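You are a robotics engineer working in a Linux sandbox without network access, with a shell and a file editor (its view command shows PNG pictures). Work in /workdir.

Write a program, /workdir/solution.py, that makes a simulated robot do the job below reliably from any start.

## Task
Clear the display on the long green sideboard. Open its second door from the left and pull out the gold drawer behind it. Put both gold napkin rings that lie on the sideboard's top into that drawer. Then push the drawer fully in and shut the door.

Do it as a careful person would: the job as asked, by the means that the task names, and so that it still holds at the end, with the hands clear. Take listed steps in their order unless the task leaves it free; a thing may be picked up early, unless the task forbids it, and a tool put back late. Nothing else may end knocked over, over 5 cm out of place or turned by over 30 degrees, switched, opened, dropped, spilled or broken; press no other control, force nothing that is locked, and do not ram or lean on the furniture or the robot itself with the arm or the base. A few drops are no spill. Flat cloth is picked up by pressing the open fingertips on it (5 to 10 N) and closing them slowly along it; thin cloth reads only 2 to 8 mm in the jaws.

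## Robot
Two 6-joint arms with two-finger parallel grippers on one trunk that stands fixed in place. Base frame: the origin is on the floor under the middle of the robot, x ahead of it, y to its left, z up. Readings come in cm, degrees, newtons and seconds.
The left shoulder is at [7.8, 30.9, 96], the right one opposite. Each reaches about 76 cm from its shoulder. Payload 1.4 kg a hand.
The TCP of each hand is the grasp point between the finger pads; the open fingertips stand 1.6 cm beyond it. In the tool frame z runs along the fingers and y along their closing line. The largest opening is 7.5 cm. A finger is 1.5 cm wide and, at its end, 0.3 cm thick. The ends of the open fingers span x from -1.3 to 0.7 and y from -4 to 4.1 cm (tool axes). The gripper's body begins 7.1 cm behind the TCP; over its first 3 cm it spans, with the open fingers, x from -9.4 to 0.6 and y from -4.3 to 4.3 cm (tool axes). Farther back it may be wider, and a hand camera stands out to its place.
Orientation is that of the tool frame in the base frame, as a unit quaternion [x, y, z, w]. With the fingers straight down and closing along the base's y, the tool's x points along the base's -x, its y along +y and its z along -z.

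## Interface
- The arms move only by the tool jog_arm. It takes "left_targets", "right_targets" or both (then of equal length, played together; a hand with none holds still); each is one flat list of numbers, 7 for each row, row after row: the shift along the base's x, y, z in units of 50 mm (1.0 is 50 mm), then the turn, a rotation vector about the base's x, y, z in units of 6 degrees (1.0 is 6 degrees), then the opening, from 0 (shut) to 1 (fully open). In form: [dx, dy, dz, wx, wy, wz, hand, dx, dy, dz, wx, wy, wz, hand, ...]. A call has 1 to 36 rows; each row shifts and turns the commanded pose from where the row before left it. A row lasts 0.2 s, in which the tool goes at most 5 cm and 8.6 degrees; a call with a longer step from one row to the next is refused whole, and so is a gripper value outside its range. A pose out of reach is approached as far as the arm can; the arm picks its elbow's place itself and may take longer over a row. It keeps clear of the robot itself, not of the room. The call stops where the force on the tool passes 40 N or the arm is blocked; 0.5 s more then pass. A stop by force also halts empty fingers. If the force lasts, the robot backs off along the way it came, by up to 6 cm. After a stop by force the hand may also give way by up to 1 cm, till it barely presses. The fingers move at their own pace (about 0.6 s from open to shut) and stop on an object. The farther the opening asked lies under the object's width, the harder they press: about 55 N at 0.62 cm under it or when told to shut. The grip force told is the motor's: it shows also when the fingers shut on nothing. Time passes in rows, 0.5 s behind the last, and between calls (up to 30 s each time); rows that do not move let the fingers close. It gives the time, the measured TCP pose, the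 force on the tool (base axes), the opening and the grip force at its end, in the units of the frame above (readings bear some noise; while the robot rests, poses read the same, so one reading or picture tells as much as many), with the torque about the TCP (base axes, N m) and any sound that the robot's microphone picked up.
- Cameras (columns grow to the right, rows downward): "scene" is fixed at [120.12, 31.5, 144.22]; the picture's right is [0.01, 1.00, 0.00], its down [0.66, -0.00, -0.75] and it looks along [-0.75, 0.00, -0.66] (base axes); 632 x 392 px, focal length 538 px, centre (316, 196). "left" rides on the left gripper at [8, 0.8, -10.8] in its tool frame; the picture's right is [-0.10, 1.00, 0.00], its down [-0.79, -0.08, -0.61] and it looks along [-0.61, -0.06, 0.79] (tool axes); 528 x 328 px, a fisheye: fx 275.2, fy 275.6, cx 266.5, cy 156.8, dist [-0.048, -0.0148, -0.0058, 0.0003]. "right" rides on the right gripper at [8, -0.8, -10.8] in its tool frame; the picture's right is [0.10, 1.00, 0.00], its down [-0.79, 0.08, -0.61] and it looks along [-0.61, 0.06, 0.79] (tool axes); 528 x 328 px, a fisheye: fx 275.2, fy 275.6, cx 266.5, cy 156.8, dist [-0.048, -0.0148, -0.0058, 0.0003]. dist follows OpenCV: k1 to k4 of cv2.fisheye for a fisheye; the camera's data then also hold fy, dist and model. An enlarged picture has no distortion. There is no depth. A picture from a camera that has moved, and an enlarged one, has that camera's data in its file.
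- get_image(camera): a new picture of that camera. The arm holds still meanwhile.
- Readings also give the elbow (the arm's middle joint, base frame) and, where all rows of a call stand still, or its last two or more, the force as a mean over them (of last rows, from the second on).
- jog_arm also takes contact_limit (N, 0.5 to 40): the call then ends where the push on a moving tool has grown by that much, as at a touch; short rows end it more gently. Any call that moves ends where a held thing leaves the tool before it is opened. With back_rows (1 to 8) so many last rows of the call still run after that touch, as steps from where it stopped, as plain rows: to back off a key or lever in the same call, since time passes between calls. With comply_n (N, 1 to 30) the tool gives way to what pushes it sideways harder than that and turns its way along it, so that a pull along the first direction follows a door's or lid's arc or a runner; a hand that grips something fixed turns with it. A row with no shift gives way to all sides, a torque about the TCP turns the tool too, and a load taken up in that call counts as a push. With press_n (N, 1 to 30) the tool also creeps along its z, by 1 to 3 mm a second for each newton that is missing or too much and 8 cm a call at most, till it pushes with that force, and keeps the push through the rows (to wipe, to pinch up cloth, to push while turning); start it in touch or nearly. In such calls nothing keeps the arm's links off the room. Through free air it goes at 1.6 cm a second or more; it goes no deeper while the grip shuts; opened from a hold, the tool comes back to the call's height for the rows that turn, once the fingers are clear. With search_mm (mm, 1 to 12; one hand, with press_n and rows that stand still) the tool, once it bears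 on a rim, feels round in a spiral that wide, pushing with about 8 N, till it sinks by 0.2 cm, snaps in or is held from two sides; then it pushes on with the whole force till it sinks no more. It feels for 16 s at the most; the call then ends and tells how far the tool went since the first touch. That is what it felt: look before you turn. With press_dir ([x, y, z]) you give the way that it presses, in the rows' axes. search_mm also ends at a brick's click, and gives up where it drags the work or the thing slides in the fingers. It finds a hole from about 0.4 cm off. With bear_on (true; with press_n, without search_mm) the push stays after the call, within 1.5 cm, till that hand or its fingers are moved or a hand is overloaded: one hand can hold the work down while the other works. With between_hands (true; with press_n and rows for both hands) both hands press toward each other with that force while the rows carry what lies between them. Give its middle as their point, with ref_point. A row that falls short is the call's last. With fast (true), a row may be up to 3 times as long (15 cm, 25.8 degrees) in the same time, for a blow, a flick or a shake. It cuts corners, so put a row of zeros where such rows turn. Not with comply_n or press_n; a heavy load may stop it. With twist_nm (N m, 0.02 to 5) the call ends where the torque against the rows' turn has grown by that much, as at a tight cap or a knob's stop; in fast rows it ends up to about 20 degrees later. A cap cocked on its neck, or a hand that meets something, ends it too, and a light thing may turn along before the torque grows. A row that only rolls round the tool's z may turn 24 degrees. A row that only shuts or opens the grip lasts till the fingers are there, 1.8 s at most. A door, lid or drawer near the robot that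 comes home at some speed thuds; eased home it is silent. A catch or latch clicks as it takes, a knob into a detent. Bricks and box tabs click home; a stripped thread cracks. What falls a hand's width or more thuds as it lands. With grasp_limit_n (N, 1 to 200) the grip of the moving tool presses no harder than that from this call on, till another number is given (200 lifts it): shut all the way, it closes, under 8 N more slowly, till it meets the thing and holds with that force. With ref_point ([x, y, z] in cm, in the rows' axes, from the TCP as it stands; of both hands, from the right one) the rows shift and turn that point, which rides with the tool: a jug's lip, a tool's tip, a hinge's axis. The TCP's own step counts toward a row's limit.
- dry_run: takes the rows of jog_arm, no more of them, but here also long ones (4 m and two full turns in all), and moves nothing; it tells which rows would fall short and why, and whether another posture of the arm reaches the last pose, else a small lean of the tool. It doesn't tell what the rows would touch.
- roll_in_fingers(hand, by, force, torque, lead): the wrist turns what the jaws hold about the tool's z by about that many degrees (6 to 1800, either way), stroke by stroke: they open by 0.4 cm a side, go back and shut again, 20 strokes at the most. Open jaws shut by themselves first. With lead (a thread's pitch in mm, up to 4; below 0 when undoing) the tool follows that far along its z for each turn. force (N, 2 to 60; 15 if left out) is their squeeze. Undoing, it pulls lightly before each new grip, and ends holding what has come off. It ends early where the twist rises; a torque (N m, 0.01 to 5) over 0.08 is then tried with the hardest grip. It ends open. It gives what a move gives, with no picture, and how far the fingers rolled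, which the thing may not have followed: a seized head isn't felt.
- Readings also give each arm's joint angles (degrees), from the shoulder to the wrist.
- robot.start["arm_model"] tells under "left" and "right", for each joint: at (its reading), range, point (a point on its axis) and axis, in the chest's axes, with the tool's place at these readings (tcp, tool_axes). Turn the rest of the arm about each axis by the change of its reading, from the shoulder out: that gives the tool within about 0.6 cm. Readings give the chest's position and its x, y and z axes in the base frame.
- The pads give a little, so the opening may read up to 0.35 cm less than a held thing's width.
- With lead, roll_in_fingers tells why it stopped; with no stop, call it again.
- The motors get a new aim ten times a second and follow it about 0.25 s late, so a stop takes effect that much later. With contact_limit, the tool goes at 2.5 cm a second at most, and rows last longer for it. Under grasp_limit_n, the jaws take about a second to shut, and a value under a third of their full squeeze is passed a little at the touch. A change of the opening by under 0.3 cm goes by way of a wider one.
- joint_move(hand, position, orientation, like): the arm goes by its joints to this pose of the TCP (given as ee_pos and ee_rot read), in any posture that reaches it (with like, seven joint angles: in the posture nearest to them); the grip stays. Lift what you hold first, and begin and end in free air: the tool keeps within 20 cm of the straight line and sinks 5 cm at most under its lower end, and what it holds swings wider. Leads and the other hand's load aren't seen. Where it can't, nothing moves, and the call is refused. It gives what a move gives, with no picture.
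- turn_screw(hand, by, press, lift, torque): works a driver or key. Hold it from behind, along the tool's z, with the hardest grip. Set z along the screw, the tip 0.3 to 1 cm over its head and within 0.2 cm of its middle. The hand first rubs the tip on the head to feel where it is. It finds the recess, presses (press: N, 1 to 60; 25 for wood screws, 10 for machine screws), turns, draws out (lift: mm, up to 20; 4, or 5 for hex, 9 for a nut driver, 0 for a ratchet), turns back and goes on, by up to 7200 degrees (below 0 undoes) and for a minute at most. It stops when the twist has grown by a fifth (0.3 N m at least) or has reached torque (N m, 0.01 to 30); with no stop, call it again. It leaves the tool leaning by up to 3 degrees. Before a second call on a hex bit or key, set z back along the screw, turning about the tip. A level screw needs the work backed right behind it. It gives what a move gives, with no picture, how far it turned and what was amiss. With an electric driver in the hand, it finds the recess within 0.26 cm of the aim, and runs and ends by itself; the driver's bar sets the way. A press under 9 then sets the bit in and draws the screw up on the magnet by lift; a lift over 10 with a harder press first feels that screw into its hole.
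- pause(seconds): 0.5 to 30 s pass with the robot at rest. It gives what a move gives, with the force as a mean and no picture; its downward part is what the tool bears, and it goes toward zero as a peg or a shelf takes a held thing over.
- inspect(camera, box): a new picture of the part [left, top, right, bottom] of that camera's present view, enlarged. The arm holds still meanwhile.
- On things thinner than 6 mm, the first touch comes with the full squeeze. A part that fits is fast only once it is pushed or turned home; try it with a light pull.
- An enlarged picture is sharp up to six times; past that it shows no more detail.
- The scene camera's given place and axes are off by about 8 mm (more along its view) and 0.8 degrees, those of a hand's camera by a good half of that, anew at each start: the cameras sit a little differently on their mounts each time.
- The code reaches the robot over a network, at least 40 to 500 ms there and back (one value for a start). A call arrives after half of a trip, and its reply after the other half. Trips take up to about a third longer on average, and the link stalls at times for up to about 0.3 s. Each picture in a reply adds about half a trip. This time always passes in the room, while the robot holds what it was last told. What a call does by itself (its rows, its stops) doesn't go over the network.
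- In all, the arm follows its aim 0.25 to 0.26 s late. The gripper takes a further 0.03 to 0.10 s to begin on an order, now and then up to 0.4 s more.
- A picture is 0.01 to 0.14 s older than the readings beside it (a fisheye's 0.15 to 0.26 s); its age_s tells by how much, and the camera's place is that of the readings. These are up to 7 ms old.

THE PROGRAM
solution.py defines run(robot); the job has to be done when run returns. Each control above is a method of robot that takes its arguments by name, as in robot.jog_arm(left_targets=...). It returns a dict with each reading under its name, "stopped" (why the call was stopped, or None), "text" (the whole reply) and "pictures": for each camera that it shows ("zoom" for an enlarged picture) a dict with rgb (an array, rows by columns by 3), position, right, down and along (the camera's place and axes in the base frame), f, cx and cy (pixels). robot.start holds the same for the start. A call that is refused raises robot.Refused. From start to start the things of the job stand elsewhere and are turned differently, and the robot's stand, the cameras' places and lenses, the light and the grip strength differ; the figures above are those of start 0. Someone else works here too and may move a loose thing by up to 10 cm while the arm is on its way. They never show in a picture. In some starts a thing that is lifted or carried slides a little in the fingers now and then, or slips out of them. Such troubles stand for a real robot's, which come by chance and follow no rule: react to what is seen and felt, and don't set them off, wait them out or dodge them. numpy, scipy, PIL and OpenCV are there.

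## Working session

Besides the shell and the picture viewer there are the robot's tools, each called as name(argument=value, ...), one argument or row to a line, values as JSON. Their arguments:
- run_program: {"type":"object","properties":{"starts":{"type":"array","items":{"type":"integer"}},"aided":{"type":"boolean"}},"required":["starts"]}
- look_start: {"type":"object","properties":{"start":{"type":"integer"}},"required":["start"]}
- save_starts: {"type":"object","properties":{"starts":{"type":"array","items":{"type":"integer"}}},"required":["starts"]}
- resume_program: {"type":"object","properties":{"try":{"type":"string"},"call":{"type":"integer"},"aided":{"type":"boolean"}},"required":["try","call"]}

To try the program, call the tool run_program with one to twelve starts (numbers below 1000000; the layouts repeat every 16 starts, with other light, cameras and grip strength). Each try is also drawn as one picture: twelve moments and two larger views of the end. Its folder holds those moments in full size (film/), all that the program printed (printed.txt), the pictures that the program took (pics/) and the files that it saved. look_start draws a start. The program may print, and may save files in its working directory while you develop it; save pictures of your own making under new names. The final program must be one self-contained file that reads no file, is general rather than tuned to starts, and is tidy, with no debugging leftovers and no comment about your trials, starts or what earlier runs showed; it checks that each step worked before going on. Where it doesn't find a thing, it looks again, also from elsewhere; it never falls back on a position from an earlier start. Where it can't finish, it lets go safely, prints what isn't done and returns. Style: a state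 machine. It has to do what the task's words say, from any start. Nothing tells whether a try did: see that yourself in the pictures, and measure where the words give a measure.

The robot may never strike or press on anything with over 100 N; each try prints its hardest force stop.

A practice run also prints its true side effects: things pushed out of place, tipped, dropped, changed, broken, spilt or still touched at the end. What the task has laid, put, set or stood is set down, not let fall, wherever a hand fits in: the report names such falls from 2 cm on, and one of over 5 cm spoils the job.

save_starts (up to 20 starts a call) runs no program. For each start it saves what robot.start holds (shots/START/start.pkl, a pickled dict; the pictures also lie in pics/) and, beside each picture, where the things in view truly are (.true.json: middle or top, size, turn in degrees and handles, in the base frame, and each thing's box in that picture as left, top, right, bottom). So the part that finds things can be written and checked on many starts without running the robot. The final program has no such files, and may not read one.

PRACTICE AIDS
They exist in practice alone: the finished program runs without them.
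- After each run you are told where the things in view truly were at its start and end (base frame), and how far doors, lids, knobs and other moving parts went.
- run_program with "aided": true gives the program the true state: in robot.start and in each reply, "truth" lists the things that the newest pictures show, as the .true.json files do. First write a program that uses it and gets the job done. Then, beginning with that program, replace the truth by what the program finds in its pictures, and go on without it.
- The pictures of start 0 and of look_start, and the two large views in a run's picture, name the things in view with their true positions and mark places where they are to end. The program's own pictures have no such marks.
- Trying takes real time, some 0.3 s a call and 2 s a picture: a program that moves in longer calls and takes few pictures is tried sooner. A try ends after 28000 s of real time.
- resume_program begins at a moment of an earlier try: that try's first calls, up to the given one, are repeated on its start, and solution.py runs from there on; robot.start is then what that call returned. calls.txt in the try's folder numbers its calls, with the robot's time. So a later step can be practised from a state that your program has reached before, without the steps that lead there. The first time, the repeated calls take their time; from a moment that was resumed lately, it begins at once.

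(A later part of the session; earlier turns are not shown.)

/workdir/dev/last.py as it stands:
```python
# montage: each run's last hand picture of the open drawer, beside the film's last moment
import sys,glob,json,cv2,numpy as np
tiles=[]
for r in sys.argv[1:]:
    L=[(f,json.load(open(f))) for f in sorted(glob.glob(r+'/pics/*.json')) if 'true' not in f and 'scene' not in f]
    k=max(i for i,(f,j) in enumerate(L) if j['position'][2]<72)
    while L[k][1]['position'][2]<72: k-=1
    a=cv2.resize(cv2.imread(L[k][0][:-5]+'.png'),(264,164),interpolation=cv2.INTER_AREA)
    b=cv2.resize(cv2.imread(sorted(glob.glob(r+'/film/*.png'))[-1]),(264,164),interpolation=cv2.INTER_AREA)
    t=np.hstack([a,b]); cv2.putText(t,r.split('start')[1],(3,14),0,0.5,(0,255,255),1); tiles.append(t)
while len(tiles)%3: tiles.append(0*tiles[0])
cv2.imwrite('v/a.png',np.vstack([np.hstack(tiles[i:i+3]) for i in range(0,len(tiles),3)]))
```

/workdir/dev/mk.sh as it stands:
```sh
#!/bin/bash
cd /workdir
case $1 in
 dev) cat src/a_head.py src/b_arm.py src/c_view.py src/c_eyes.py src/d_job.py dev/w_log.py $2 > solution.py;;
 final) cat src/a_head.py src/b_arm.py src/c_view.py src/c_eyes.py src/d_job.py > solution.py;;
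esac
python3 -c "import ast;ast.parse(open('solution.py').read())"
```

run_program(
  starts=[192009,207632,223274,238909,254529,270162,285795,301428,317061,332696,348329,363963],
)

```text
start 192009: the program ran to its end; ended at 278 s after 144 calls; force stops 0; side effects: none; picture: runs/039_start192009/film.png
truly, at the start (base frame, cm): second sideboard door middle [52.3, 46.7, 48.4], turned to 0.0 degrees (shut 0.0, open 100.0); napkin ring middle [35.1, 61.0, 77.2], turned 141.0 degrees; napkin ring middle [26.6, 64.3, 77.2], turned 42.0 degrees; small marble obelisk middle [17.2, 67.0, 80.5], turned 0.0 degrees; left lamp price tag middle [10.5, 71.2, 111.6], turned to -0.0 degrees (shut -2.0, open 150.0); left marble lamp middle [4.8, 71.2, 114.3], turned 0.0 degrees
truly, at the end (base frame, cm): second sideboard door middle [52.3, 46.7, 48.4], turned to -0.0 degrees (shut 0.0, open 100.0); small marble obelisk middle [17.2, 67.0, 80.5], turned 0.0 degrees; left marble lamp middle [4.8, 71.2, 114.3], turned 0.0 degrees; left lamp price tag middle [10.5, 71.2, 111.6], turned to -0.0 degrees (shut -2.0, open 150.0)
truly, parts that move: second sideboard door turns from 0 (shut) to 100 (open) degrees: 0 at the start, 0 to 87.9 on the way, -0 at the end; left lamp price tag turns from -2 (shut) to 150 (open) degrees: -0 at the start, -0 to -0 on the way, -0 at the end; first sideboard door turns from 0 (shut) to 108 (open) degrees: 0 at the start, 0 to 0 on the way, 0 at the end; coaster drawer slides from 0 (shut) to 280 (open) mm: 0 at the start, 0 to 238.4 on the way, -0 at the end; napkin drawer slides from 0 (shut) to 280 (open) mm: 0 at the start, 0 to 0 on the way, 0 at the end
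The job is done.

start 207632: the program ran to its end; ended at 297 s after 143 calls; force stops 0; side effects: none; picture: runs/039_start207632/film.png
truly, at the start (base frame, cm): second sideboard door middle [57.3, 61.7, 48.4], turned to 0.0 degrees (shut 0.0, open 100.0); napkin ring middle [34.4, 69.8, 77.2], turned -10.0 degrees; napkin ring middle [27.8, 76.1, 77.2], turned 69.0 degrees
truly, at the end (base frame, cm): second sideboard door middle [57.3, 61.7, 48.4], turned to -0.0 degrees (shut 0.0, open 100.0)
truly, parts that move: second sideboard door turns from 0 (shut) to 100 (open) degrees: 0 at the start, 0 to 81.9 on the way, -0 at the end; first sideboard door turns from 0 (shut) to 108 (open) degrees: 0 at the start, 0 to 0 on the way, 0 at the end; coaster drawer slides from 0 (shut) to 280 (open) mm: 0 at the start, 0 to 186.3 on the way, -0 at the end; napkin drawer slides from 0 (shut) to 280 (open) mm: 0 at the start, 0 to 0 on the way, 0 at the end; left lamp price tag turns from -2 (shut) to 150 (open) degrees: -0 at the start, -0 to -0 on the way, -0 at the end
The job is done.

start 223274: the program ran to its end; ended at 310 s after 151 calls; force stops 0; side effects: none; picture: runs/039_start223274/film.png
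truly, at the start (base frame, cm): second sideboard door middle [66.7, -2.3, 48.4], turned to 0.0 degrees (shut 0.0, open 100.0); napkin ring middle [73.6, 2.0, 77.2], turned 128.0 degrees; napkin ring middle [78.8, 27.2, 77.2], turned -45.0 degrees
truly, at the end (base frame, cm): second sideboard door middle [66.7, -2.3, 48.4], turned to -0.0 degrees (shut 0.0, open 100.0)
truly, parts that move: second sideboard door turns from 0 (shut) to 100 (open) degrees: 0 at the start, 0 to 88.1 on the way, -0 at the end; first sideboard door turns from 0 (shut) to 108 (open) degrees: 0 at the start, 0 to 0 on the way, 0 at the end; coaster drawer slides from 0 (shut) to 280 (open) mm: 0 at the start, 0 to 234 on the way, -0 at the end; napkin drawer slides from 0 (shut) to 280 (open) mm: 0 at the start, 0 to 0 on the way, 0 at the end; left lamp price tag turns from -2 (shut) to 150 (open) degrees: -0 at the start, -0 to -0 on the way, -0 at the end; third sideboard door turns from 0 (shut) to 100 (open) degrees: 0 at the start, 0 to 0 on the way, 0 at the end
The job is done.

start 238909: the program ran to its end; ended at 299 s after 151 calls; force stops 0; side effects: none; picture: runs/039_start238909/film.png
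truly, at the start (base frame, cm): second sideboard door middle [62.9, 17.2, 48.4], turned to 0.0 degrees (shut 0.0, open 100.0); napkin ring middle [71.3, 26.0, 77.2], turned 42.0 degrees; napkin ring middle [70.6, 16.8, 77.2], turned -65.0 degrees
truly, at the end (base frame, cm): second sideboard door middle [62.9, 17.2, 48.4], turned to -0.0 degrees (shut 0.0, open 100.0); left marble lamp middle [46.7, 68.2, 114.3], turned -45.0 degrees; left lamp price tag middle [50.7, 64.1, 111.6], turned to -0.0 degrees (shut -2.0, open 150.0)
truly, parts that move: second sideboard door turns from 0 (shut) to 100 (open) degrees: 0 at the start, 0 to 88.8 on the way, -0 at the end; left lamp price tag turns from -2 (shut) to 150 (open) degrees: -0 at the start, -0 to -0 on the way, -0 at the end; first sideboard door turns from 0 (shut) to 108 (open) degrees: 0 at the start, 0 to 0 on the way, 0 at the end; napkin drawer slides from 0 (shut) to 280 (open) mm: 0 at the start, 0 to 0 on the way, 0 at the end; coaster drawer slides from 0 (shut) to 280 (open) mm: 0 at the start, 0 to 235.7 on the way, -0 at the end
The job is done.

start 254529: the program ran to its end; ended at 305 s after 143 calls; force stops 0; side effects: none; picture: runs/039_start254529/film.png
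truly, at the start (base frame, cm): second sideboard door middle [62.9, 31.3, 48.4], turned to 0.0 degrees (shut 0.0, open 100.0); napkin ring middle [67.1, 40.8, 77.2], turned -19.0 degrees; napkin ring middle [55.8, 57.9, 77.2], turned -105.0 degrees
truly, at the end (base frame, cm): second sideboard door middle [62.9, 31.3, 48.4], turned to -0.0 degrees (shut 0.0, open 100.0)
truly, parts that move: second sideboard door turns from 0 (shut) to 100 (open) degrees: 0 at the start, 0 to 89.5 on the way, -0 at the end; first sideboard door turns from 0 (shut) to 108 (open) degrees: 0 at the start, 0 to 0 on the way, 0 at the end; coaster drawer slides from 0 (shut) to 280 (open) mm: 0 at the start, 0 to 238.6 on the way, -0 at the end; napkin drawer slides from 0 (shut) to 280 (open) mm: 0 at the start, 0 to 0 on the way, 0 at the end; left lamp price tag turns from -2 (shut) to 150 (open) degrees: -0 at the start, -0 to -0 on the way, -0 at the end
The job is done.

start 270162: the program ran to its end; ended at 310 s after 151 calls; force stops 0; side effects: none; picture: runs/039_start270162/film.png
truly, at the start (base frame, cm): second sideboard door middle [55.8, 10.2, 48.4], turned to 0.0 degrees (shut 0.0, open 100.0); napkin ring middle [55.2, 29.1, 77.2], turned 59.0 degrees; napkin ring middle [37.4, 38.0, 77.2], turned -140.0 degrees; small marble obelisk middle [51.8, 42.9, 80.5], turned -45.0 degrees; left lamp price tag middle [43.6, 57.1, 111.6], turned to -0.0 degrees (shut -2.0, open 150.0); left marble lamp middle [39.6, 61.1, 114.3], turned -45.0 degrees
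truly, at the end (base frame, cm): second sideboard door middle [55.8, 10.2, 48.4], turned to -0.0 degrees (shut 0.0, open 100.0); left marble lamp middle [39.6, 61.1, 114.3], turned -45.0 degrees; small marble obelisk middle [51.8, 42.9, 80.5], turned -45.0 degrees; left lamp price tag middle [43.6, 57.1, 111.6], turned to -0.0 degrees (shut -2.0, open 150.0)
truly, parts that move: second sideboard door turns from 0 (shut) to 100 (open) degrees: 0 at the start, 0 to 86.1 on the way, -0 at the end; left lamp price tag turns from -2 (shut) to 150 (open) degrees: -0 at the start, -0 to -0 on the way, -0 at the end; first sideboard door turns from 0 (shut) to 108 (open) degrees: 0 at the start, 0 to 0 on the way, 0 at the end; coaster drawer slides from 0 (shut) to 280 (open) mm: 0 at the start, 0 to 252.8 on the way, -0 at the end; napkin drawer slides from 0 (shut) to 280 (open) mm: 0 at the start, 0 to 0 on the way, 0 at the end; left marble lamp knob turns from 0 (shut) to 90 (open) degrees: 90 at the start, 90 to 90 on the way, 90 at the end
The job is done.

start 285795: the program ran to its end; ended at 341 s after 147 calls; force stops 0; side effects: none; picture: runs/039_start285795/film.png
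truly, at the start (base frame, cm): second sideboard door middle [55.8, 3.1, 48.4], turned to 0.0 degrees (shut 0.0, open 100.0); napkin ring middle [60.4, 14.4, 77.2], turned -127.0 degrees; napkin ring middle [50.3, 17.2, 77.2], turned -36.0 degrees; small marble obelisk middle [58.7, 36.2, 80.5], turned -45.0 degrees; left marble lamp middle [39.6, 54.0, 114.3], turned -45.0 degrees; tall glass vase middle [77.3, 20.7, 97.1], turned -45.0 degrees
truly, at the end (base frame, cm): second sideboard door middle [55.8, 3.1, 48.4], turned to -0.0 degrees (shut 0.0, open 100.0); left marble lamp middle [39.6, 54.0, 114.3], turned -45.0 degrees; left lamp price tag middle [43.6, 50.0, 111.6], turned to -0.0 degrees (shut -2.0, open 150.0); small marble obelisk middle [58.7, 36.2, 80.5], turned -45.0 degrees
truly, parts that move: second sideboard door turns from 0 (shut) to 100 (open) degrees: 0 at the start, 0 to 88.7 on the way, -0 at the end; first sideboard door turns from 0 (shut) to 108 (open) degrees: 0 at the start, 0 to 0 on the way, 0 at the end; left lamp price tag turns from -2 (shut) to 150 (open) degrees: -0 at the start, -0 to -0 on the way, -0 at the end; coaster drawer slides from 0 (shut) to 280 (open) mm: 0 at the start, 0 to 240.2 on the way, -0 at the end; napkin drawer slides from 0 (shut) to 280 (open) mm: 0 at the start, 0 to 0 on the way, 0 at the end
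The job is done.

start 301428: the program ran to its end; ended at 334 s after 166 calls; force stops 1, the hardest at 40 N; side effects: none; picture: runs/039_start301428/film.png
truly, at the start (base frame, cm): second sideboard door middle [55.8, 3.1, 48.4], turned to 0.0 degrees (shut 0.0, open 100.0); napkin ring middle [63.0, 12.2, 77.2], turned 92.0 degrees; napkin ring middle [41.5, 21.3, 77.2], turned 48.0 degrees; left lamp price tag middle [43.7, 50.0, 111.6], turned to -0.0 degrees (shut -2.0, open 150.0); small marble obelisk middle [58.3, 35.7, 80.5], turned -45.0 degrees; left marble lamp middle [39.6, 54.0, 114.3], turned -45.0 degrees
truly, at the end (base frame, cm): second sideboard door middle [55.8, 3.1, 48.4], turned to -0.0 degrees (shut 0.0, open 100.0); left marble lamp middle [39.6, 54.0, 114.3], turned -45.0 degrees; left lamp price tag middle [43.7, 50.0, 111.6], turned to -0.0 degrees (shut -2.0, open 150.0); small marble obelisk middle [58.3, 35.7, 80.5], turned -45.0 degrees
truly, parts that move: second sideboard door turns from 0 (shut) to 100 (open) degrees: 0 at the start, 0 to 89.1 on the way, -0 at the end; left lamp price tag turns from -2 (shut) to 150 (open) degrees: -0 at the start, -0 to -0 on the way, -0 at the end; first sideboard door turns from 0 (shut) to 108 (open) degrees: 0 at the start, 0 to 0 on the way, 0 at the end; coaster drawer slides from 0 (shut) to 280 (open) mm: 0 at the start, 0 to 241.5 on the way, -0 at the end; napkin drawer slides from 0 (shut) to 280 (open) mm: 0 at the start, 0 to 0 on the way, 0 at the end; left marble lamp knob turns from 0 (shut) to 90 (open) degrees: 90 at the start, 90 to 90 on the way, 90 at the end
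pick_ring: the ring is not seen where it lay
The job is done.

start 317061: the program ran to its end; ended at 289 s after 145 calls; force stops 0; side effects: none; picture: runs/039_start317061/film.png
truly, at the start (base frame, cm): second sideboard door middle [62.9, 31.3, 48.4], turned to 0.0 degrees (shut 0.0, open 100.0); napkin ring middle [61.0, 51.6, 77.2], turned -98.0 degrees; napkin ring middle [54.7, 58.9, 77.2], turned 11.0 degrees; left lamp price tag middle [50.7, 78.3, 111.6], turned to -0.0 degrees (shut -2.0, open 150.0)
truly, at the end (base frame, cm): second sideboard door middle [62.9, 31.3, 48.4], turned to -0.0 degrees (shut 0.0, open 100.0)
truly, parts that move: second sideboard door turns from 0 (shut) to 100 (open) degrees: 0 at the start, 0 to 90.2 on the way, -0 at the end; left lamp price tag turns from -2 (shut) to 150 (open) degrees: -0 at the start, -0 to -0 on the way, -0 at the end; first sideboard door turns from 0 (shut) to 108 (open) degrees: 0 at the start, 0 to 0 on the way, 0 at the end; coaster drawer slides from 0 (shut) to 280 (open) mm: 0 at the start, 0 to 239.4 on the way, -0 at the end; napkin drawer slides from 0 (shut) to 280 (open) mm: 0 at the start, 0 to 0 on the way, 0 at the end
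The job is done.

start 332696: the program ran to its end; ended at 277 s after 140 calls; force stops 0; side effects: none; picture: runs/039_start332696/film.png
truly, at the start (base frame, cm): second sideboard door middle [62.9, 24.3, 48.4], turned to 0.0 degrees (shut 0.0, open 100.0); napkin ring middle [62.3, 43.5, 77.2], turned -145.0 degrees; napkin ring middle [53.3, 52.5, 77.2], turned 69.0 degrees; small marble obelisk middle [55.1, 60.9, 80.5], turned -45.0 degrees; left marble lamp middle [46.6, 75.3, 114.3], turned -45.0 degrees
truly, at the end (base frame, cm): second sideboard door middle [62.9, 24.3, 48.4], turned to 0.0 degrees (shut 0.0, open 100.0); small marble obelisk middle [55.1, 60.9, 80.5], turned -45.0 degrees
truly, parts that move: second sideboard door turns from 0 (shut) to 100 (open) degrees: 0 at the start, 0 to 89.7 on the way, 0 at the end; first sideboard door turns from 0 (shut) to 108 (open) degrees: 0 at the start, 0 to 0 on the way, 0 at the end; coaster drawer slides from 0 (shut) to 280 (open) mm: 0 at the start, 0 to 235.2 on the way, -0 at the end; left lamp price tag turns from -2 (shut) to 150 (open) degrees: -0 at the start, -0 to -0 on the way, -0 at the end; napkin drawer slides from 0 (shut) to 280 (open) mm: 0 at the start, 0 to 0 on the way, 0 at the end; third sideboard door turns from 0 (shut) to 100 (open) degrees: 0 at the start, 0 to 0 on the way, 0 at the end
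The job is done.

start 348329: the program ran to its end; ended at 308 s after 149 calls; force stops 0; side effects: none; picture: runs/039_start348329/film.png
truly, at the start (base frame, cm): second sideboard door middle [52.3, 46.7, 48.4], turned to 0.0 degrees (shut 0.0, open 100.0); napkin ring middle [35.1, 61.0, 77.2], turned 141.0 degrees; napkin ring middle [26.6, 64.3, 77.2], turned 42.0 degrees; small marble obelisk middle [17.2, 67.0, 80.5], turned 0.0 degrees; left marble lamp middle [4.8, 71.2, 114.3], turned 0.0 degrees; tall glass vase middle [55.1, 74.3, 97.1], turned 0.0 degrees
truly, at the end (base frame, cm): second sideboard door middle [52.3, 46.7, 48.4], turned to -0.0 degrees (shut 0.0, open 100.0); small marble obelisk middle [17.2, 67.0, 80.5], turned 0.0 degrees; left marble lamp middle [4.8, 71.2, 114.3], turned 0.0 degrees; left lamp price tag middle [10.5, 71.2, 111.6], turned to -0.0 degrees (shut -2.0, open 150.0)
truly, parts that move: second sideboard door turns from 0 (shut) to 100 (open) degrees: 0 at the start, 0 to 88.1 on the way, -0 at the end; first sideboard door turns from 0 (shut) to 108 (open) degrees: 0 at the start, 0 to 0 on the way, 0 at the end; coaster drawer slides from 0 (shut) to 280 (open) mm: 0 at the start, 0 to 241 on the way, 0.2 at the end; napkin drawer slides from 0 (shut) to 280 (open) mm: 0 at the start, 0 to 0 on the way, 0 at the end; third sideboard door turns from 0 (shut) to 100 (open) degrees: 0 at the start, 0 to 0 on the way, 0 at the end; left lamp price tag turns from -2 (shut) to 150 (open) degrees: -0 at the start, -0 to -0 on the way, -0 at the end
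pick_ring: the ring is not seen where it lay
The job is done.

start 363963: the program ran to its end; ended at 285 s after 149 calls; force stops 0; side effects: none; picture: runs/039_start363963/film.png
truly, at the start (base frame, cm): second sideboard door middle [59.4, 27.8, 48.4], turned to 0.0 degrees (shut 0.0, open 100.0); napkin ring middle [72.3, 27.9, 77.2], turned 138.0 degrees; napkin ring middle [61.0, 41.9, 77.2], turned 31.0 degrees; small marble obelisk middle [62.1, 53.9, 80.5], turned -45.0 degrees
truly, at the end (base frame, cm): second sideboard door middle [59.4, 27.8, 48.4], turned to -0.0 degrees (shut 0.0, open 100.0)
truly, parts that move: second sideboard door turns from 0 (shut) to 100 (open) degrees: 0 at the start, 0 to 89.7 on the way, -0 at the end; first sideboard door turns from 0 (shut) to 108 (open) degrees: 0 at the start, 0 to 0 on the way, 0 at the end; coaster drawer slides from 0 (shut) to 280 (open) mm: 0 at the start, 0 to 239.6 on the way, -0 at the end; left lamp price tag turns from -2 (shut) to 150 (open) degrees: -0 at the start, -0 to -0 on the way, -0 at the end; napkin drawer slides from 0 (shut) to 280 (open) mm: 0 at the start, 0 to 0 on the way, 0 at the end
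The job is done.
```

```bash
cd /workdir && python3 dev/last.py runs/039_*; grep -n -i -E "stop|force" runs/039_start301428/calls.txt | head; ls runs/039_start301428
```

```text
calls.txt
film
film.png
pics
printed.txt
solution.py
```

View /workdir/v/a.png

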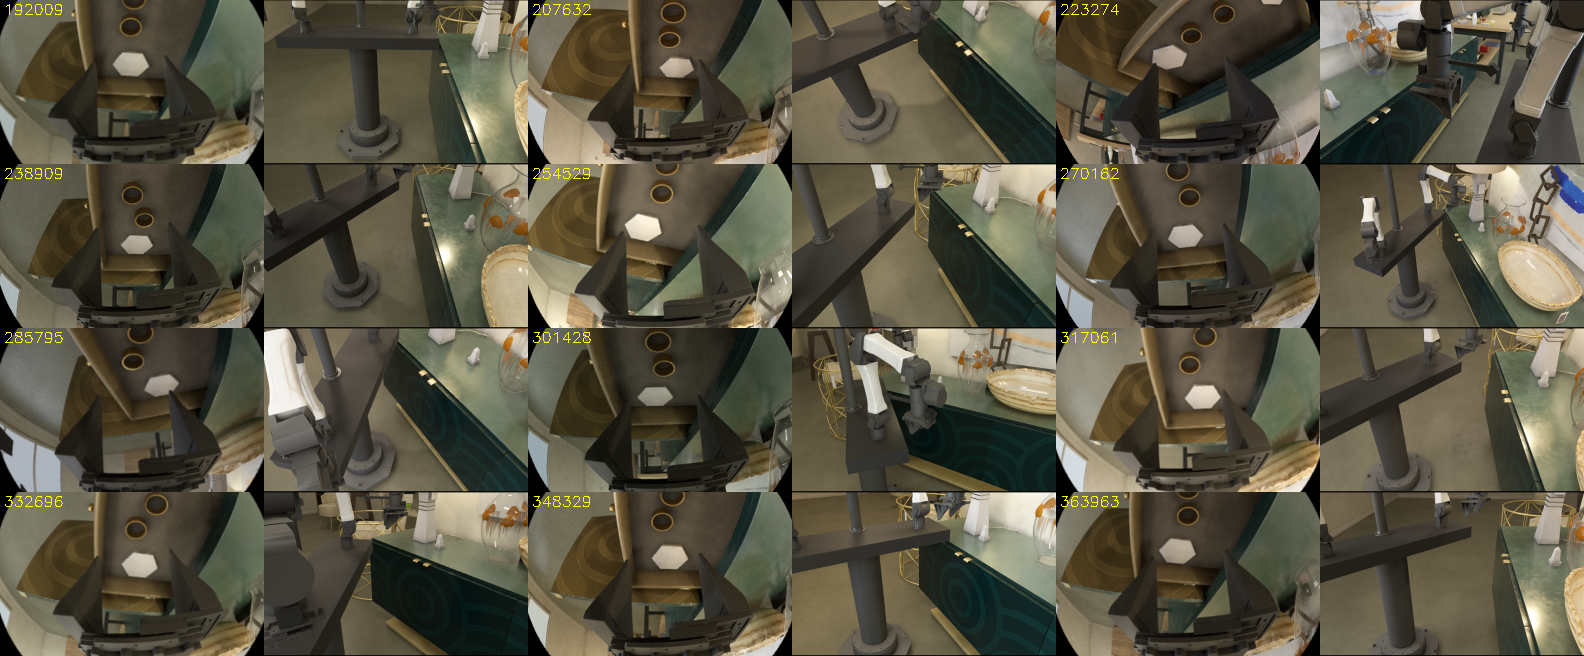

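run_program(
  starts=[480006,499703,519404,539102,558799,578490,598176,617881,637581,657266,676963,696664],
)

```text
start 480006: the program ran to its end; ended at 327 s after 148 calls; force stops 0; side effects: none; picture: runs/040_start480006/film.png
truly, at the start (base frame, cm): second sideboard door middle [62.9, 17.2, 48.4], turned to 0.0 degrees (shut 0.0, open 100.0); napkin ring middle [55.9, 28.4, 77.2], turned -112.0 degrees; napkin ring middle [52.0, 46.7, 77.2], turned -55.0 degrees; small marble obelisk middle [53.5, 55.4, 80.5], turned -45.0 degrees; left marble lamp middle [46.7, 68.2, 114.3], turned -45.0 degrees
truly, at the end (base frame, cm): second sideboard door middle [62.9, 17.2, 48.4], turned to -0.0 degrees (shut 0.0, open 100.0); small marble obelisk middle [53.5, 55.4, 80.5], turned -45.0 degrees; left marble lamp middle [46.7, 68.2, 114.3], turned -45.0 degrees; left lamp price tag middle [50.7, 64.1, 111.6], turned to -0.0 degrees (shut -2.0, open 150.0)
truly, parts that move: second sideboard door turns from 0 (shut) to 100 (open) degrees: 0 at the start, 0 to 89.7 on the way, -0 at the end; first sideboard door turns from 0 (shut) to 108 (open) degrees: 0 at the start, 0 to 0 on the way, 0 at the end; coaster drawer slides from 0 (shut) to 280 (open) mm: 0 at the start, 0 to 231 on the way, -0 at the end; left lamp price tag turns from -2 (shut) to 150 (open) degrees: -0 at the start, -0 to -0 on the way, -0 at the end; napkin drawer slides from 0 (shut) to 280 (open) mm: 0 at the start, 0 to 0 on the way, 0 at the end; third sideboard door turns from 0 (shut) to 100 (open) degrees: 0 at the start, 0 to 0 on the way, 0 at the end
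check_drawer_out: the left arm was stopped (fell short)
The job is done.

start 499703: the program ran to its end; ended at 327 s after 186 calls; force stops 0; side effects: none; picture: runs/040_start499703/film.png
truly, at the start (base frame, cm): second sideboard door middle [62.9, 17.2, 48.4], turned to 0.0 degrees (shut 0.0, open 100.0); napkin ring middle [61.4, 24.6, 77.2], turned -140.0 degrees; napkin ring middle [57.5, 40.5, 77.2], turned 6.0 degrees; small marble obelisk middle [66.6, 51.1, 80.5], turned -45.0 degrees; left marble lamp middle [46.6, 68.2, 114.3], turned -45.0 degrees
truly, at the end (base frame, cm): second sideboard door middle [62.9, 17.2, 48.4], turned to -0.0 degrees (shut 0.0, open 100.0); left marble lamp middle [46.6, 68.2, 114.3], turned -45.0 degrees; left lamp price tag middle [50.7, 64.1, 111.6], turned to -0.0 degrees (shut -2.0, open 150.0)
truly, parts that move: second sideboard door turns from 0 (shut) to 100 (open) degrees: 0 at the start, 0 to 91.3 on the way, -0 at the end; first sideboard door turns from 0 (shut) to 108 (open) degrees: 0 at the start, 0 to 0 on the way, 0 at the end; coaster drawer slides from 0 (shut) to 280 (open) mm: 0 at the start, 0 to 228.5 on the way, -0 at the end; left lamp price tag turns from -2 (shut) to 150 (open) degrees: -0 at the start, -0 to -0 on the way, -0 at the end; napkin drawer slides from 0 (shut) to 280 (open) mm: 0 at the start, 0 to 0 on the way, 0 at the end
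check_drawer_out: the left arm was stopped (fell short)
check_drawer_out: the left arm was stopped (fell short)
check_drawer_out: the left arm was stopped (fell short)
check_drawer_out: the left arm was stopped (fell short)
check_drawer_out: the left arm was stopped (fell short)
check_drawer_out: the left arm was stopped (fell short)
check_drawer_out: the left arm was stopped (fell short)
check_drawer_out: the left arm was stopped (fell short)
check_drawer_out: the left arm was stopped (fell short)
The job is done.

start 519404: the program ran to its end; ended at 307 s after 139 calls; force stops 0; side effects: none; picture: runs/040_start519404/film.png
truly, at the start (base frame, cm): second sideboard door middle [62.9, 24.3, 48.4], turned to 0.0 degrees (shut 0.0, open 100.0); napkin ring middle [58.2, 48.2, 77.2], turned -159.0 degrees; napkin ring middle [48.8, 53.3, 77.2], turned 141.0 degrees; small marble obelisk middle [54.9, 61.0, 80.5], turned -45.0 degrees
truly, at the end (base frame, cm): second sideboard door middle [62.9, 24.3, 48.4], turned to 0.0 degrees (shut 0.0, open 100.0); small marble obelisk middle [54.9, 61.0, 80.5], turned -45.0 degrees
truly, parts that move: second sideboard door turns from 0 (shut) to 100 (open) degrees: 0 at the start, 0 to 89.8 on the way, 0 at the end; first sideboard door turns from 0 (shut) to 108 (open) degrees: 0 at the start, 0 to 0 on the way, 0 at the end; coaster drawer slides from 0 (shut) to 280 (open) mm: 0 at the start, 0 to 236.5 on the way, -0 at the end; napkin drawer slides from 0 (shut) to 280 (open) mm: 0 at the start, 0 to 0 on the way, 0 at the end; left lamp price tag turns from -2 (shut) to 150 (open) degrees: -0 at the start, -0 to -0 on the way, -0 at the end
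The job is done.

start 539102: the program ran to its end; ended at 340 s after 152 calls; force stops 0; side effects: none; picture: runs/040_start539102/film.png
truly, at the start (base frame, cm): second sideboard door middle [62.9, 24.3, 48.4], turned to 0.0 degrees (shut 0.0, open 100.0); napkin ring middle [61.9, 40.4, 77.2], turned -154.0 degrees; napkin ring middle [50.3, 53.2, 77.2], turned -31.0 degrees; small marble obelisk middle [52.5, 63.4, 80.5], turned -45.0 degrees; left marble lamp middle [46.7, 75.2, 114.3], turned -45.0 degrees; left lamp price tag middle [50.7, 71.2, 111.6], turned to -0.0 degrees (shut -2.0, open 150.0)
truly, at the end (base frame, cm): second sideboard door middle [62.9, 24.3, 48.4], turned to 0.0 degrees (shut 0.0, open 100.0); small marble obelisk middle [52.5, 63.4, 80.5], turned -45.0 degrees
truly, parts that move: second sideboard door turns from 0 (shut) to 100 (open) degrees: 0 at the start, 0 to 89.9 on the way, 0 at the end; left lamp price tag turns from -2 (shut) to 150 (open) degrees: -0 at the start, -0 to -0 on the way, -0 at the end; first sideboard door turns from 0 (shut) to 108 (open) degrees: 0 at the start, 0 to 0 on the way, 0 at the end; coaster drawer slides from 0 (shut) to 280 (open) mm: 0 at the start, 0 to 239.2 on the way, -0 at the end; napkin drawer slides from 0 (shut) to 280 (open) mm: 0 at the start, 0 to 0 on the way, 0 at the end
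The job is done.

start 558799: the program ran to its end; ended at 372 s after 147 calls; force stops 1, the hardest at 40 N; side effects: none; picture: runs/040_start558799/film.png
truly, at the start (base frame, cm): second sideboard door middle [55.8, 10.2, 48.4], turned to 0.0 degrees (shut 0.0, open 100.0); napkin ring middle [66.4, 13.7, 77.2], turned -26.0 degrees; napkin ring middle [56.3, 14.4, 77.2], turned 63.0 degrees; small marble obelisk middle [61.0, 33.8, 80.5], turned -45.0 degrees; left marble lamp middle [39.6, 61.1, 114.3], turned -45.0 degrees; tall glass vase middle [77.3, 27.7, 97.1], turned -45.0 degrees
truly, at the end (base frame, cm): second sideboard door middle [55.8, 10.2, 48.4], turned to -0.0 degrees (shut 0.0, open 100.0); left marble lamp middle [39.6, 61.1, 114.3], turned -45.0 degrees; left lamp price tag middle [43.6, 57.1, 111.6], turned to -0.0 degrees (shut -2.0, open 150.0); small marble obelisk middle [61.0, 33.8, 80.5], turned -45.0 degrees
truly, parts that move: second sideboard door turns from 0 (shut) to 100 (open) degrees: 0 at the start, 0 to 92.1 on the way, -0 at the end; left lamp price tag turns from -2 (shut) to 150 (open) degrees: -0 at the start, -0 to -0 on the way, -0 at the end; first sideboard door turns from 0 (shut) to 108 (open) degrees: 0 at the start, 0 to 0 on the way, 0 at the end; coaster drawer slides from 0 (shut) to 280 (open) mm: 0 at the start, 0 to 235.3 on the way, -0 at the end; napkin drawer slides from 0 (shut) to 280 (open) mm: 0 at the start, 0 to 0 on the way, 0 at the end
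The job is done.

start 578490: the program ran to its end; ended at 310 s after 155 calls; force stops 0; side effects: none; picture: runs/040_start578490/film.png
truly, at the start (base frame, cm): second sideboard door middle [66.7, -2.3, 48.4], turned to 0.0 degrees (shut 0.0, open 100.0); napkin ring middle [73.6, 2.0, 77.2], turned 128.0 degrees; napkin ring middle [78.8, 27.2, 77.2], turned -45.0 degrees
truly, at the end (base frame, cm): second sideboard door middle [66.7, -2.3, 48.4], turned to -0.0 degrees (shut 0.0, open 100.0)
truly, parts that move: second sideboard door turns from 0 (shut) to 100 (open) degrees: 0 at the start, 0 to 88.1 on the way, -0 at the end; first sideboard door turns from 0 (shut) to 108 (open) degrees: 0 at the start, 0 to 0 on the way, 0 at the end; left lamp price tag turns from -2 (shut) to 150 (open) degrees: -0 at the start, -0 to -0 on the way, -0 at the end; napkin drawer slides from 0 (shut) to 280 (open) mm: 0 at the start, 0 to 0 on the way, 0 at the end; coaster drawer slides from 0 (shut) to 280 (open) mm: 0 at the start, 0 to 234.6 on the way, -0 at the end; third sideboard door turns from 0 (shut) to 100 (open) degrees: 0 at the start, 0 to 0 on the way, 0 at the end
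The job is done.

start 598176: the program ran to its end; ended at 274 s after 145 calls; force stops 0; side effects: none; picture: runs/040_start598176/film.png
truly, at the start (base frame, cm): second sideboard door middle [57.3, 61.7, 48.4], turned to 0.0 degrees (shut 0.0, open 100.0); napkin ring middle [34.4, 69.8, 77.2], turned -10.0 degrees; napkin ring middle [27.8, 76.1, 77.2], turned 69.0 degrees; small marble obelisk middle [19.3, 82.0, 80.5], turned 0.0 degrees
truly, at the end (base frame, cm): second sideboard door middle [57.3, 61.7, 48.4], turned to -0.0 degrees (shut 0.0, open 100.0)
truly, parts that move: second sideboard door turns from 0 (shut) to 100 (open) degrees: 0 at the start, 0 to 83.2 on the way, -0 at the end; first sideboard door turns from 0 (shut) to 108 (open) degrees: 0 at the start, 0 to 0 on the way, 0 at the end; napkin drawer slides from 0 (shut) to 280 (open) mm: 0 at the start, 0 to 0 on the way, 0 at the end; coaster drawer slides from 0 (shut) to 280 (open) mm: 0 at the start, 0 to 209.9 on the way, -0 at the end; left lamp price tag turns from -2 (shut) to 150 (open) degrees: -0 at the start, -0 to -0 on the way, -0 at the end
The job is done.

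start 617881: the program ran to its end; ended at 372 s after 157 calls; force stops 0; side effects: none; picture: runs/040_start617881/film.png
truly, at the start (base frame, cm): second sideboard door middle [52.3, 46.7, 48.4], turned to 0.0 degrees (shut 0.0, open 100.0); napkin ring middle [35.1, 61.0, 77.2], turned 141.0 degrees; napkin ring middle [26.6, 64.3, 77.2], turned 42.0 degrees; small marble obelisk middle [17.2, 67.0, 80.5], turned 0.0 degrees; left marble lamp middle [4.8, 71.2, 114.3], turned 0.0 degrees; tall glass vase middle [55.1, 74.3, 97.1], turned 0.0 degrees
truly, at the end (base frame, cm): second sideboard door middle [52.3, 46.7, 48.4], turned to -0.0 degrees (shut 0.0, open 100.0); small marble obelisk middle [17.2, 67.0, 80.5], turned 0.0 degrees; left marble lamp middle [4.8, 71.2, 114.3], turned 0.0 degrees; left lamp price tag middle [10.5, 71.2, 111.6], turned to -0.0 degrees (shut -2.0, open 150.0)
truly, parts that move: second sideboard door turns from 0 (shut) to 100 (open) degrees: 0 at the start, 0 to 87 on the way, -0 at the end; first sideboard door turns from 0 (shut) to 108 (open) degrees: 0 at the start, 0 to 0 on the way, 0 at the end; left lamp price tag turns from -2 (shut) to 150 (open) degrees: -0 at the start, -0 to -0 on the way, -0 at the end; coaster drawer slides from 0 (shut) to 280 (open) mm: 0 at the start, 0 to 239.8 on the way, 0.9 at the end; napkin drawer slides from 0 (shut) to 280 (open) mm: 0 at the start, 0 to 0 on the way, 0 at the end
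pick_ring: the ring is not seen where it lay
The job is done.

start 637581: the program ran to its end; ended at 325 s after 146 calls; force stops 1, the hardest at 40 N; side effects: none; picture: runs/040_start637581/film.png
truly, at the start (base frame, cm): second sideboard door middle [62.9, 17.2, 48.4], turned to 0.0 degrees (shut 0.0, open 100.0); napkin ring middle [71.3, 26.0, 77.2], turned 42.0 degrees; napkin ring middle [70.6, 16.8, 77.2], turned -65.0 degrees
truly, at the end (base frame, cm): second sideboard door middle [62.9, 17.2, 48.4], turned to -0.0 degrees (shut 0.0, open 100.0); left marble lamp middle [46.7, 68.2, 114.3], turned -45.0 degrees; left lamp price tag middle [50.7, 64.1, 111.6], turned to -0.0 degrees (shut -2.0, open 150.0)
truly, parts that move: second sideboard door turns from 0 (shut) to 100 (open) degrees: 0 at the start, 0 to 89.5 on the way, -0 at the end; left lamp price tag turns from -2 (shut) to 150 (open) degrees: -0 at the start, -0 to -0 on the way, -0 at the end; first sideboard door turns from 0 (shut) to 108 (open) degrees: 0 at the start, 0 to 0 on the way, 0 at the end; coaster drawer slides from 0 (shut) to 280 (open) mm: 0 at the start, 0 to 234.8 on the way, -0 at the end; napkin drawer slides from 0 (shut) to 280 (open) mm: 0 at the start, 0 to 0 on the way, 0 at the end
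The job is done.

start 657266: the program ran to its end; ended at 350 s after 162 calls; force stops 0; side effects: none; picture: runs/040_start657266/film.png
truly, at the start (base frame, cm): second sideboard door middle [55.8, 10.1, 48.4], turned to 0.0 degrees (shut 0.0, open 100.0); napkin ring middle [55.2, 29.1, 77.2], turned 59.0 degrees; napkin ring middle [37.4, 38.0, 77.2], turned -140.0 degrees; small marble obelisk middle [51.8, 42.9, 80.5], turned -45.0 degrees; tall glass vase middle [77.3, 27.7, 97.1], turned -45.0 degrees; left lamp price tag middle [43.7, 57.0, 111.6], turned to -0.0 degrees (shut -2.0, open 150.0); left marble lamp middle [39.6, 61.1, 114.3], turned -45.0 degrees
truly, at the end (base frame, cm): second sideboard door middle [55.8, 10.1, 48.4], turned to -0.0 degrees (shut 0.0, open 100.0); left marble lamp middle [39.6, 61.1, 114.3], turned -45.0 degrees; left lamp price tag middle [43.7, 57.0, 111.6], turned to -0.0 degrees (shut -2.0, open 150.0); small marble obelisk middle [51.8, 42.9, 80.5], turned -45.0 degrees
truly, parts that move: second sideboard door turns from 0 (shut) to 100 (open) degrees: 0 at the start, 0 to 85.9 on the way, -0 at the end; left lamp price tag turns from -2 (shut) to 150 (open) degrees: -0 at the start, -0 to -0 on the way, -0 at the end; first sideboard door turns from 0 (shut) to 108 (open) degrees: 0 at the start, 0 to 0 on the way, 0 at the end; coaster drawer slides from 0 (shut) to 280 (open) mm: 0 at the start, 0 to 250.2 on the way, -0 at the end; napkin drawer slides from 0 (shut) to 280 (open) mm: 0 at the start, 0 to 0 on the way, 0 at the end; left marble lamp knob turns from 0 (shut) to 90 (open) degrees: 90 at the start, 90 to 90 on the way, 90 at the end
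pick_ring: the ring is not seen where it lay
The job is done.

start 676963: the program ran to its end; ended at 311 s after 145 calls; force stops 0; side effects: none; picture: runs/040_start676963/film.png
truly, at the start (base frame, cm): second sideboard door middle [55.8, 3.1, 48.4], turned to 0.0 degrees (shut 0.0, open 100.0); napkin ring middle [60.4, 14.4, 77.2], turned -127.0 degrees; napkin ring middle [50.3, 17.2, 77.2], turned -36.0 degrees; small marble obelisk middle [58.8, 36.1, 80.5], turned -45.0 degrees; left marble lamp middle [39.6, 54.0, 114.3], turned -45.0 degrees; tall glass vase middle [77.3, 20.6, 97.1], turned -45.0 degrees
truly, at the end (base frame, cm): second sideboard door middle [55.8, 3.1, 48.4], turned to -0.0 degrees (shut 0.0, open 100.0); left marble lamp middle [39.6, 54.0, 114.3], turned -45.0 degrees; left lamp price tag middle [43.7, 50.0, 111.6], turned to -0.0 degrees (shut -2.0, open 150.0); small marble obelisk middle [58.8, 36.1, 80.5], turned -45.0 degrees
truly, parts that move: second sideboard door turns from 0 (shut) to 100 (open) degrees: 0 at the start, 0 to 88.6 on the way, -0 at the end; first sideboard door turns from 0 (shut) to 108 (open) degrees: 0 at the start, 0 to 0 on the way, 0 at the end; left lamp price tag turns from -2 (shut) to 150 (open) degrees: -0 at the start, -0 to -0 on the way, -0 at the end; coaster drawer slides from 0 (shut) to 280 (open) mm: 0 at the start, 0 to 241.3 on the way, -0 at the end; napkin drawer slides from 0 (shut) to 280 (open) mm: 0 at the start, 0 to 0 on the way, 0 at the end
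The job is done.

start 696664: the program ran to its end; ended at 271 s after 143 calls; force stops 0; side effects: none; picture: runs/040_start696664/film.png
truly, at the start (base frame, cm): second sideboard door middle [62.9, 24.3, 48.4], turned to 0.0 degrees (shut 0.0, open 100.0); napkin ring middle [62.3, 43.5, 77.2], turned -145.0 degrees; napkin ring middle [53.3, 52.5, 77.2], turned 69.0 degrees; small marble obelisk middle [55.1, 60.9, 80.5], turned -45.0 degrees
truly, at the end (base frame, cm): second sideboard door middle [62.9, 24.3, 48.4], turned to 0.0 degrees (shut 0.0, open 100.0); small marble obelisk middle [55.1, 60.9, 80.5], turned -45.0 degrees
truly, parts that move: second sideboard door turns from 0 (shut) to 100 (open) degrees: 0 at the start, 0 to 88.8 on the way, 0 at the end; first sideboard door turns from 0 (shut) to 108 (open) degrees: 0 at the start, 0 to 0 on the way, 0 at the end; coaster drawer slides from 0 (shut) to 280 (open) mm: 0 at the start, 0 to 235.7 on the way, -0 at the end; napkin drawer slides from 0 (shut) to 280 (open) mm: 0 at the start, 0 to 0 on the way, 0 at the end; left lamp price tag turns from -2 (shut) to 150 (open) degrees: -0 at the start, -0 to -0 on the way, -0 at the end; third sideboard door turns from 0 (shut) to 100 (open) degrees: 0 at the start, 0 to 0 on the way, 0 at the end
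The job is done.
```

```bash
cd /workdir && python3 dev/last.py runs/040_*; dev/mk.sh dev
```

```text
(no output)
```

View /workdir/v/a.png

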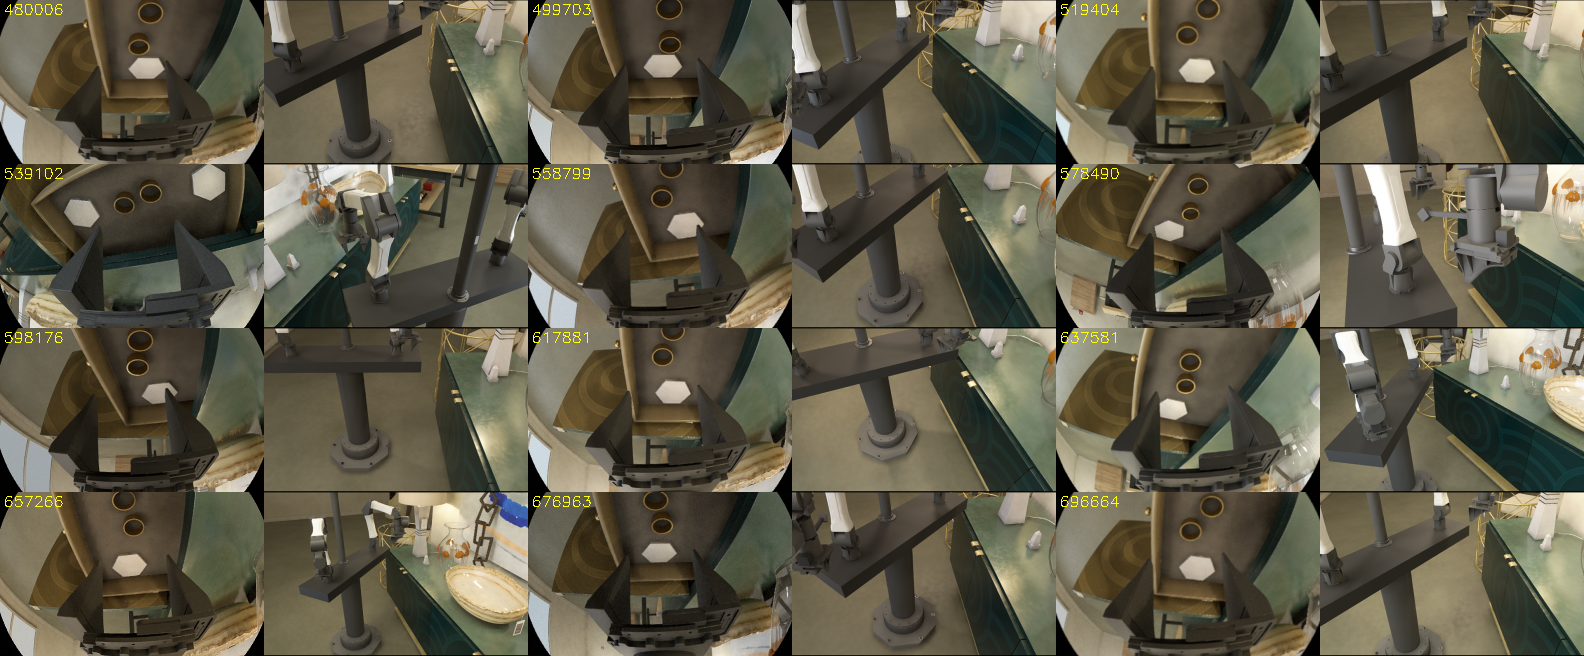

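run_program(
  starts=[499703,301428,558799,637581],
  aided=true,
)

```text
start 499703: the program ran to its end; ended at 160 s after 106 calls; force stops 0; side effects: none; picture: runs/041_start499703/film.png
truly, at the start (base frame, cm): second sideboard door middle [62.9, 17.2, 48.4], turned to 0.0 degrees (shut 0.0, open 100.0); napkin ring middle [61.4, 24.6, 77.2], turned -140.0 degrees; napkin ring middle [57.5, 40.5, 77.2], turned 6.0 degrees; small marble obelisk middle [66.6, 51.1, 80.5], turned -45.0 degrees; left marble lamp middle [46.6, 68.2, 114.3], turned -45.0 degrees
truly, at the end (base frame, cm): second sideboard door middle [63.0, -18.1, 48.4], turned to 91.8 degrees (shut 0.0, open 100.0); coaster drawer middle [62.3, 18.6, 64.8], slid to 22.62 (shut 0.0, open 28.0); napkin ring middle [65.7, 21.5, 77.2], turned -132.0 degrees; inner drawer top [60.9, 17.2, 64.0], turned -45.0 degrees; napkin ring middle [57.5, 40.5, 77.2], turned 6.0 degrees; marble coaster middle [45.5, 24.3, 64.4], turned -45.0 degrees; left marble lamp middle [46.6, 68.2, 114.3], turned -45.0 degrees; left lamp price tag middle [50.7, 64.1, 111.6], turned to -0.0 degrees (shut -2.0, open 150.0)
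truly, parts that move: second sideboard door turns from 0 (shut) to 100 (open) degrees: 0 at the start, 0 to 91.8 on the way, 91.8 at the end; first sideboard door turns from 0 (shut) to 108 (open) degrees: 0 at the start, 0 to 0 on the way, 0 at the end; coaster drawer slides from 0 (shut) to 280 (open) mm: 0 at the start, 0 to 226.2 on the way, 226.2 at the end; left lamp price tag turns from -2 (shut) to 150 (open) degrees: -0 at the start, -0 to -0 on the way, -0 at the end
check_drawer_out: the left arm was stopped (fell short)
check_drawer_out: the left arm was stopped (fell short)
check_drawer_out: the left arm was stopped (fell short)
check_drawer_out: the left arm was stopped (fell short)
check_drawer_out: the left arm was stopped (fell short)
check_drawer_out: the left arm was stopped (fell short)
check_drawer_out: the left arm was stopped (fell short)
check_drawer_out: the left arm was stopped (fell short)
check_drawer_out: the left arm was stopped (fell short)
check_drawer_out: the left arm was stopped (fell short)
Not done: put both rings into the drawer; push the drawer in; shut the door

start 301428: the program ran to its end; ended at 339 s after 173 calls; force stops 0; side effects: none; picture: runs/041_start301428/film.png
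truly, at the start (base frame, cm): second sideboard door middle [55.8, 3.1, 48.4], turned to 0.0 degrees (shut 0.0, open 100.0); napkin ring middle [63.0, 12.2, 77.2], turned 92.0 degrees; napkin ring middle [41.5, 21.3, 77.2], turned 48.0 degrees; left lamp price tag middle [43.7, 50.0, 111.6], turned to -0.0 degrees (shut -2.0, open 150.0); small marble obelisk middle [58.3, 35.7, 80.5], turned -45.0 degrees; left marble lamp middle [39.6, 54.0, 114.3], turned -45.0 degrees
truly, at the end (base frame, cm): second sideboard door middle [55.8, 3.1, 48.4], turned to -0.0 degrees (shut 0.0, open 100.0); left marble lamp middle [39.6, 54.0, 114.3], turned -45.0 degrees; left lamp price tag middle [43.7, 50.0, 111.6], turned to -0.0 degrees (shut -2.0, open 150.0); small marble obelisk middle [58.3, 35.7, 80.5], turned -45.0 degrees
truly, parts that move: second sideboard door turns from 0 (shut) to 100 (open) degrees: 0 at the start, 0 to 88.6 on the way, -0 at the end; left lamp price tag turns from -2 (shut) to 150 (open) degrees: -0 at the start, -0 to -0 on the way, -0 at the end; first sideboard door turns from 0 (shut) to 108 (open) degrees: 0 at the start, 0 to 0 on the way, 0 at the end; coaster drawer slides from 0 (shut) to 280 (open) mm: 0 at the start, 0 to 242.8 on the way, -0 at the end; napkin drawer slides from 0 (shut) to 280 (open) mm: 0 at the start, 0 to 0 on the way, 0 at the end; left marble lamp knob turns from 0 (shut) to 90 (open) degrees: 90 at the start, 90 to 90 on the way, 90 at the end
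stow_ring: the left arm was stopped (stopped in row 3 (left hand): the held thing left the tool; the commanded pose is now the measured one)
pick_ring: the ring is not seen where it lay
The job is done.

start 558799: the program ran to its end; ended at 364 s after 145 calls; force stops 1, the hardest at 40 N; side effects: none; picture: runs/041_start558799/film.png
truly, at the start (base frame, cm): second sideboard door middle [55.8, 10.2, 48.4], turned to 0.0 degrees (shut 0.0, open 100.0); napkin ring middle [66.4, 13.7, 77.2], turned -26.0 degrees; napkin ring middle [56.3, 14.4, 77.2], turned 63.0 degrees; small marble obelisk middle [61.0, 33.8, 80.5], turned -45.0 degrees; left marble lamp middle [39.6, 61.1, 114.3], turned -45.0 degrees; tall glass vase middle [77.3, 27.7, 97.1], turned -45.0 degrees
truly, at the end (base frame, cm): second sideboard door middle [55.8, 10.2, 48.4], turned to -0.0 degrees (shut 0.0, open 100.0); left marble lamp middle [39.6, 61.1, 114.3], turned -45.0 degrees; left lamp price tag middle [43.6, 57.1, 111.6], turned to -0.0 degrees (shut -2.0, open 150.0); small marble obelisk middle [61.0, 33.8, 80.5], turned -45.0 degrees
truly, parts that move: second sideboard door turns from 0 (shut) to 100 (open) degrees: 0 at the start, 0 to 92.3 on the way, -0 at the end; left lamp price tag turns from -2 (shut) to 150 (open) degrees: -0 at the start, -0 to -0 on the way, -0 at the end; first sideboard door turns from 0 (shut) to 108 (open) degrees: 0 at the start, 0 to 0 on the way, 0 at the end; coaster drawer slides from 0 (shut) to 280 (open) mm: 0 at the start, 0 to 235.8 on the way, -0 at the end; napkin drawer slides from 0 (shut) to 280 (open) mm: 0 at the start, 0 to 0 on the way, 0 at the end
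The job is done.

start 637581: the program ran to its end; ended at 325 s after 148 calls; force stops 0; side effects: none; picture: runs/041_start637581/film.png
truly, at the start (base frame, cm): second sideboard door middle [62.9, 17.2, 48.4], turned to 0.0 degrees (shut 0.0, open 100.0); napkin ring middle [71.3, 26.0, 77.2], turned 42.0 degrees; napkin ring middle [70.6, 16.8, 77.2], turned -65.0 degrees
truly, at the end (base frame, cm): second sideboard door middle [62.9, 17.2, 48.4], turned to -0.0 degrees (shut 0.0, open 100.0); left marble lamp middle [46.7, 68.2, 114.3], turned -45.0 degrees; left lamp price tag middle [50.7, 64.1, 111.6], turned to -0.0 degrees (shut -2.0, open 150.0)
truly, parts that move: second sideboard door turns from 0 (shut) to 100 (open) degrees: 0 at the start, 0 to 89.5 on the way, -0 at the end; left lamp price tag turns from -2 (shut) to 150 (open) degrees: -0 at the start, -0 to -0 on the way, -0 at the end; first sideboard door turns from 0 (shut) to 108 (open) degrees: 0 at the start, 0 to 0 on the way, 0 at the end; coaster drawer slides from 0 (shut) to 280 (open) mm: 0 at the start, 0 to 234.7 on the way, -0 at the end; napkin drawer slides from 0 (shut) to 280 (open) mm: 0 at the start, 0 to 0 on the way, 0 at the end
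The job is done.
```

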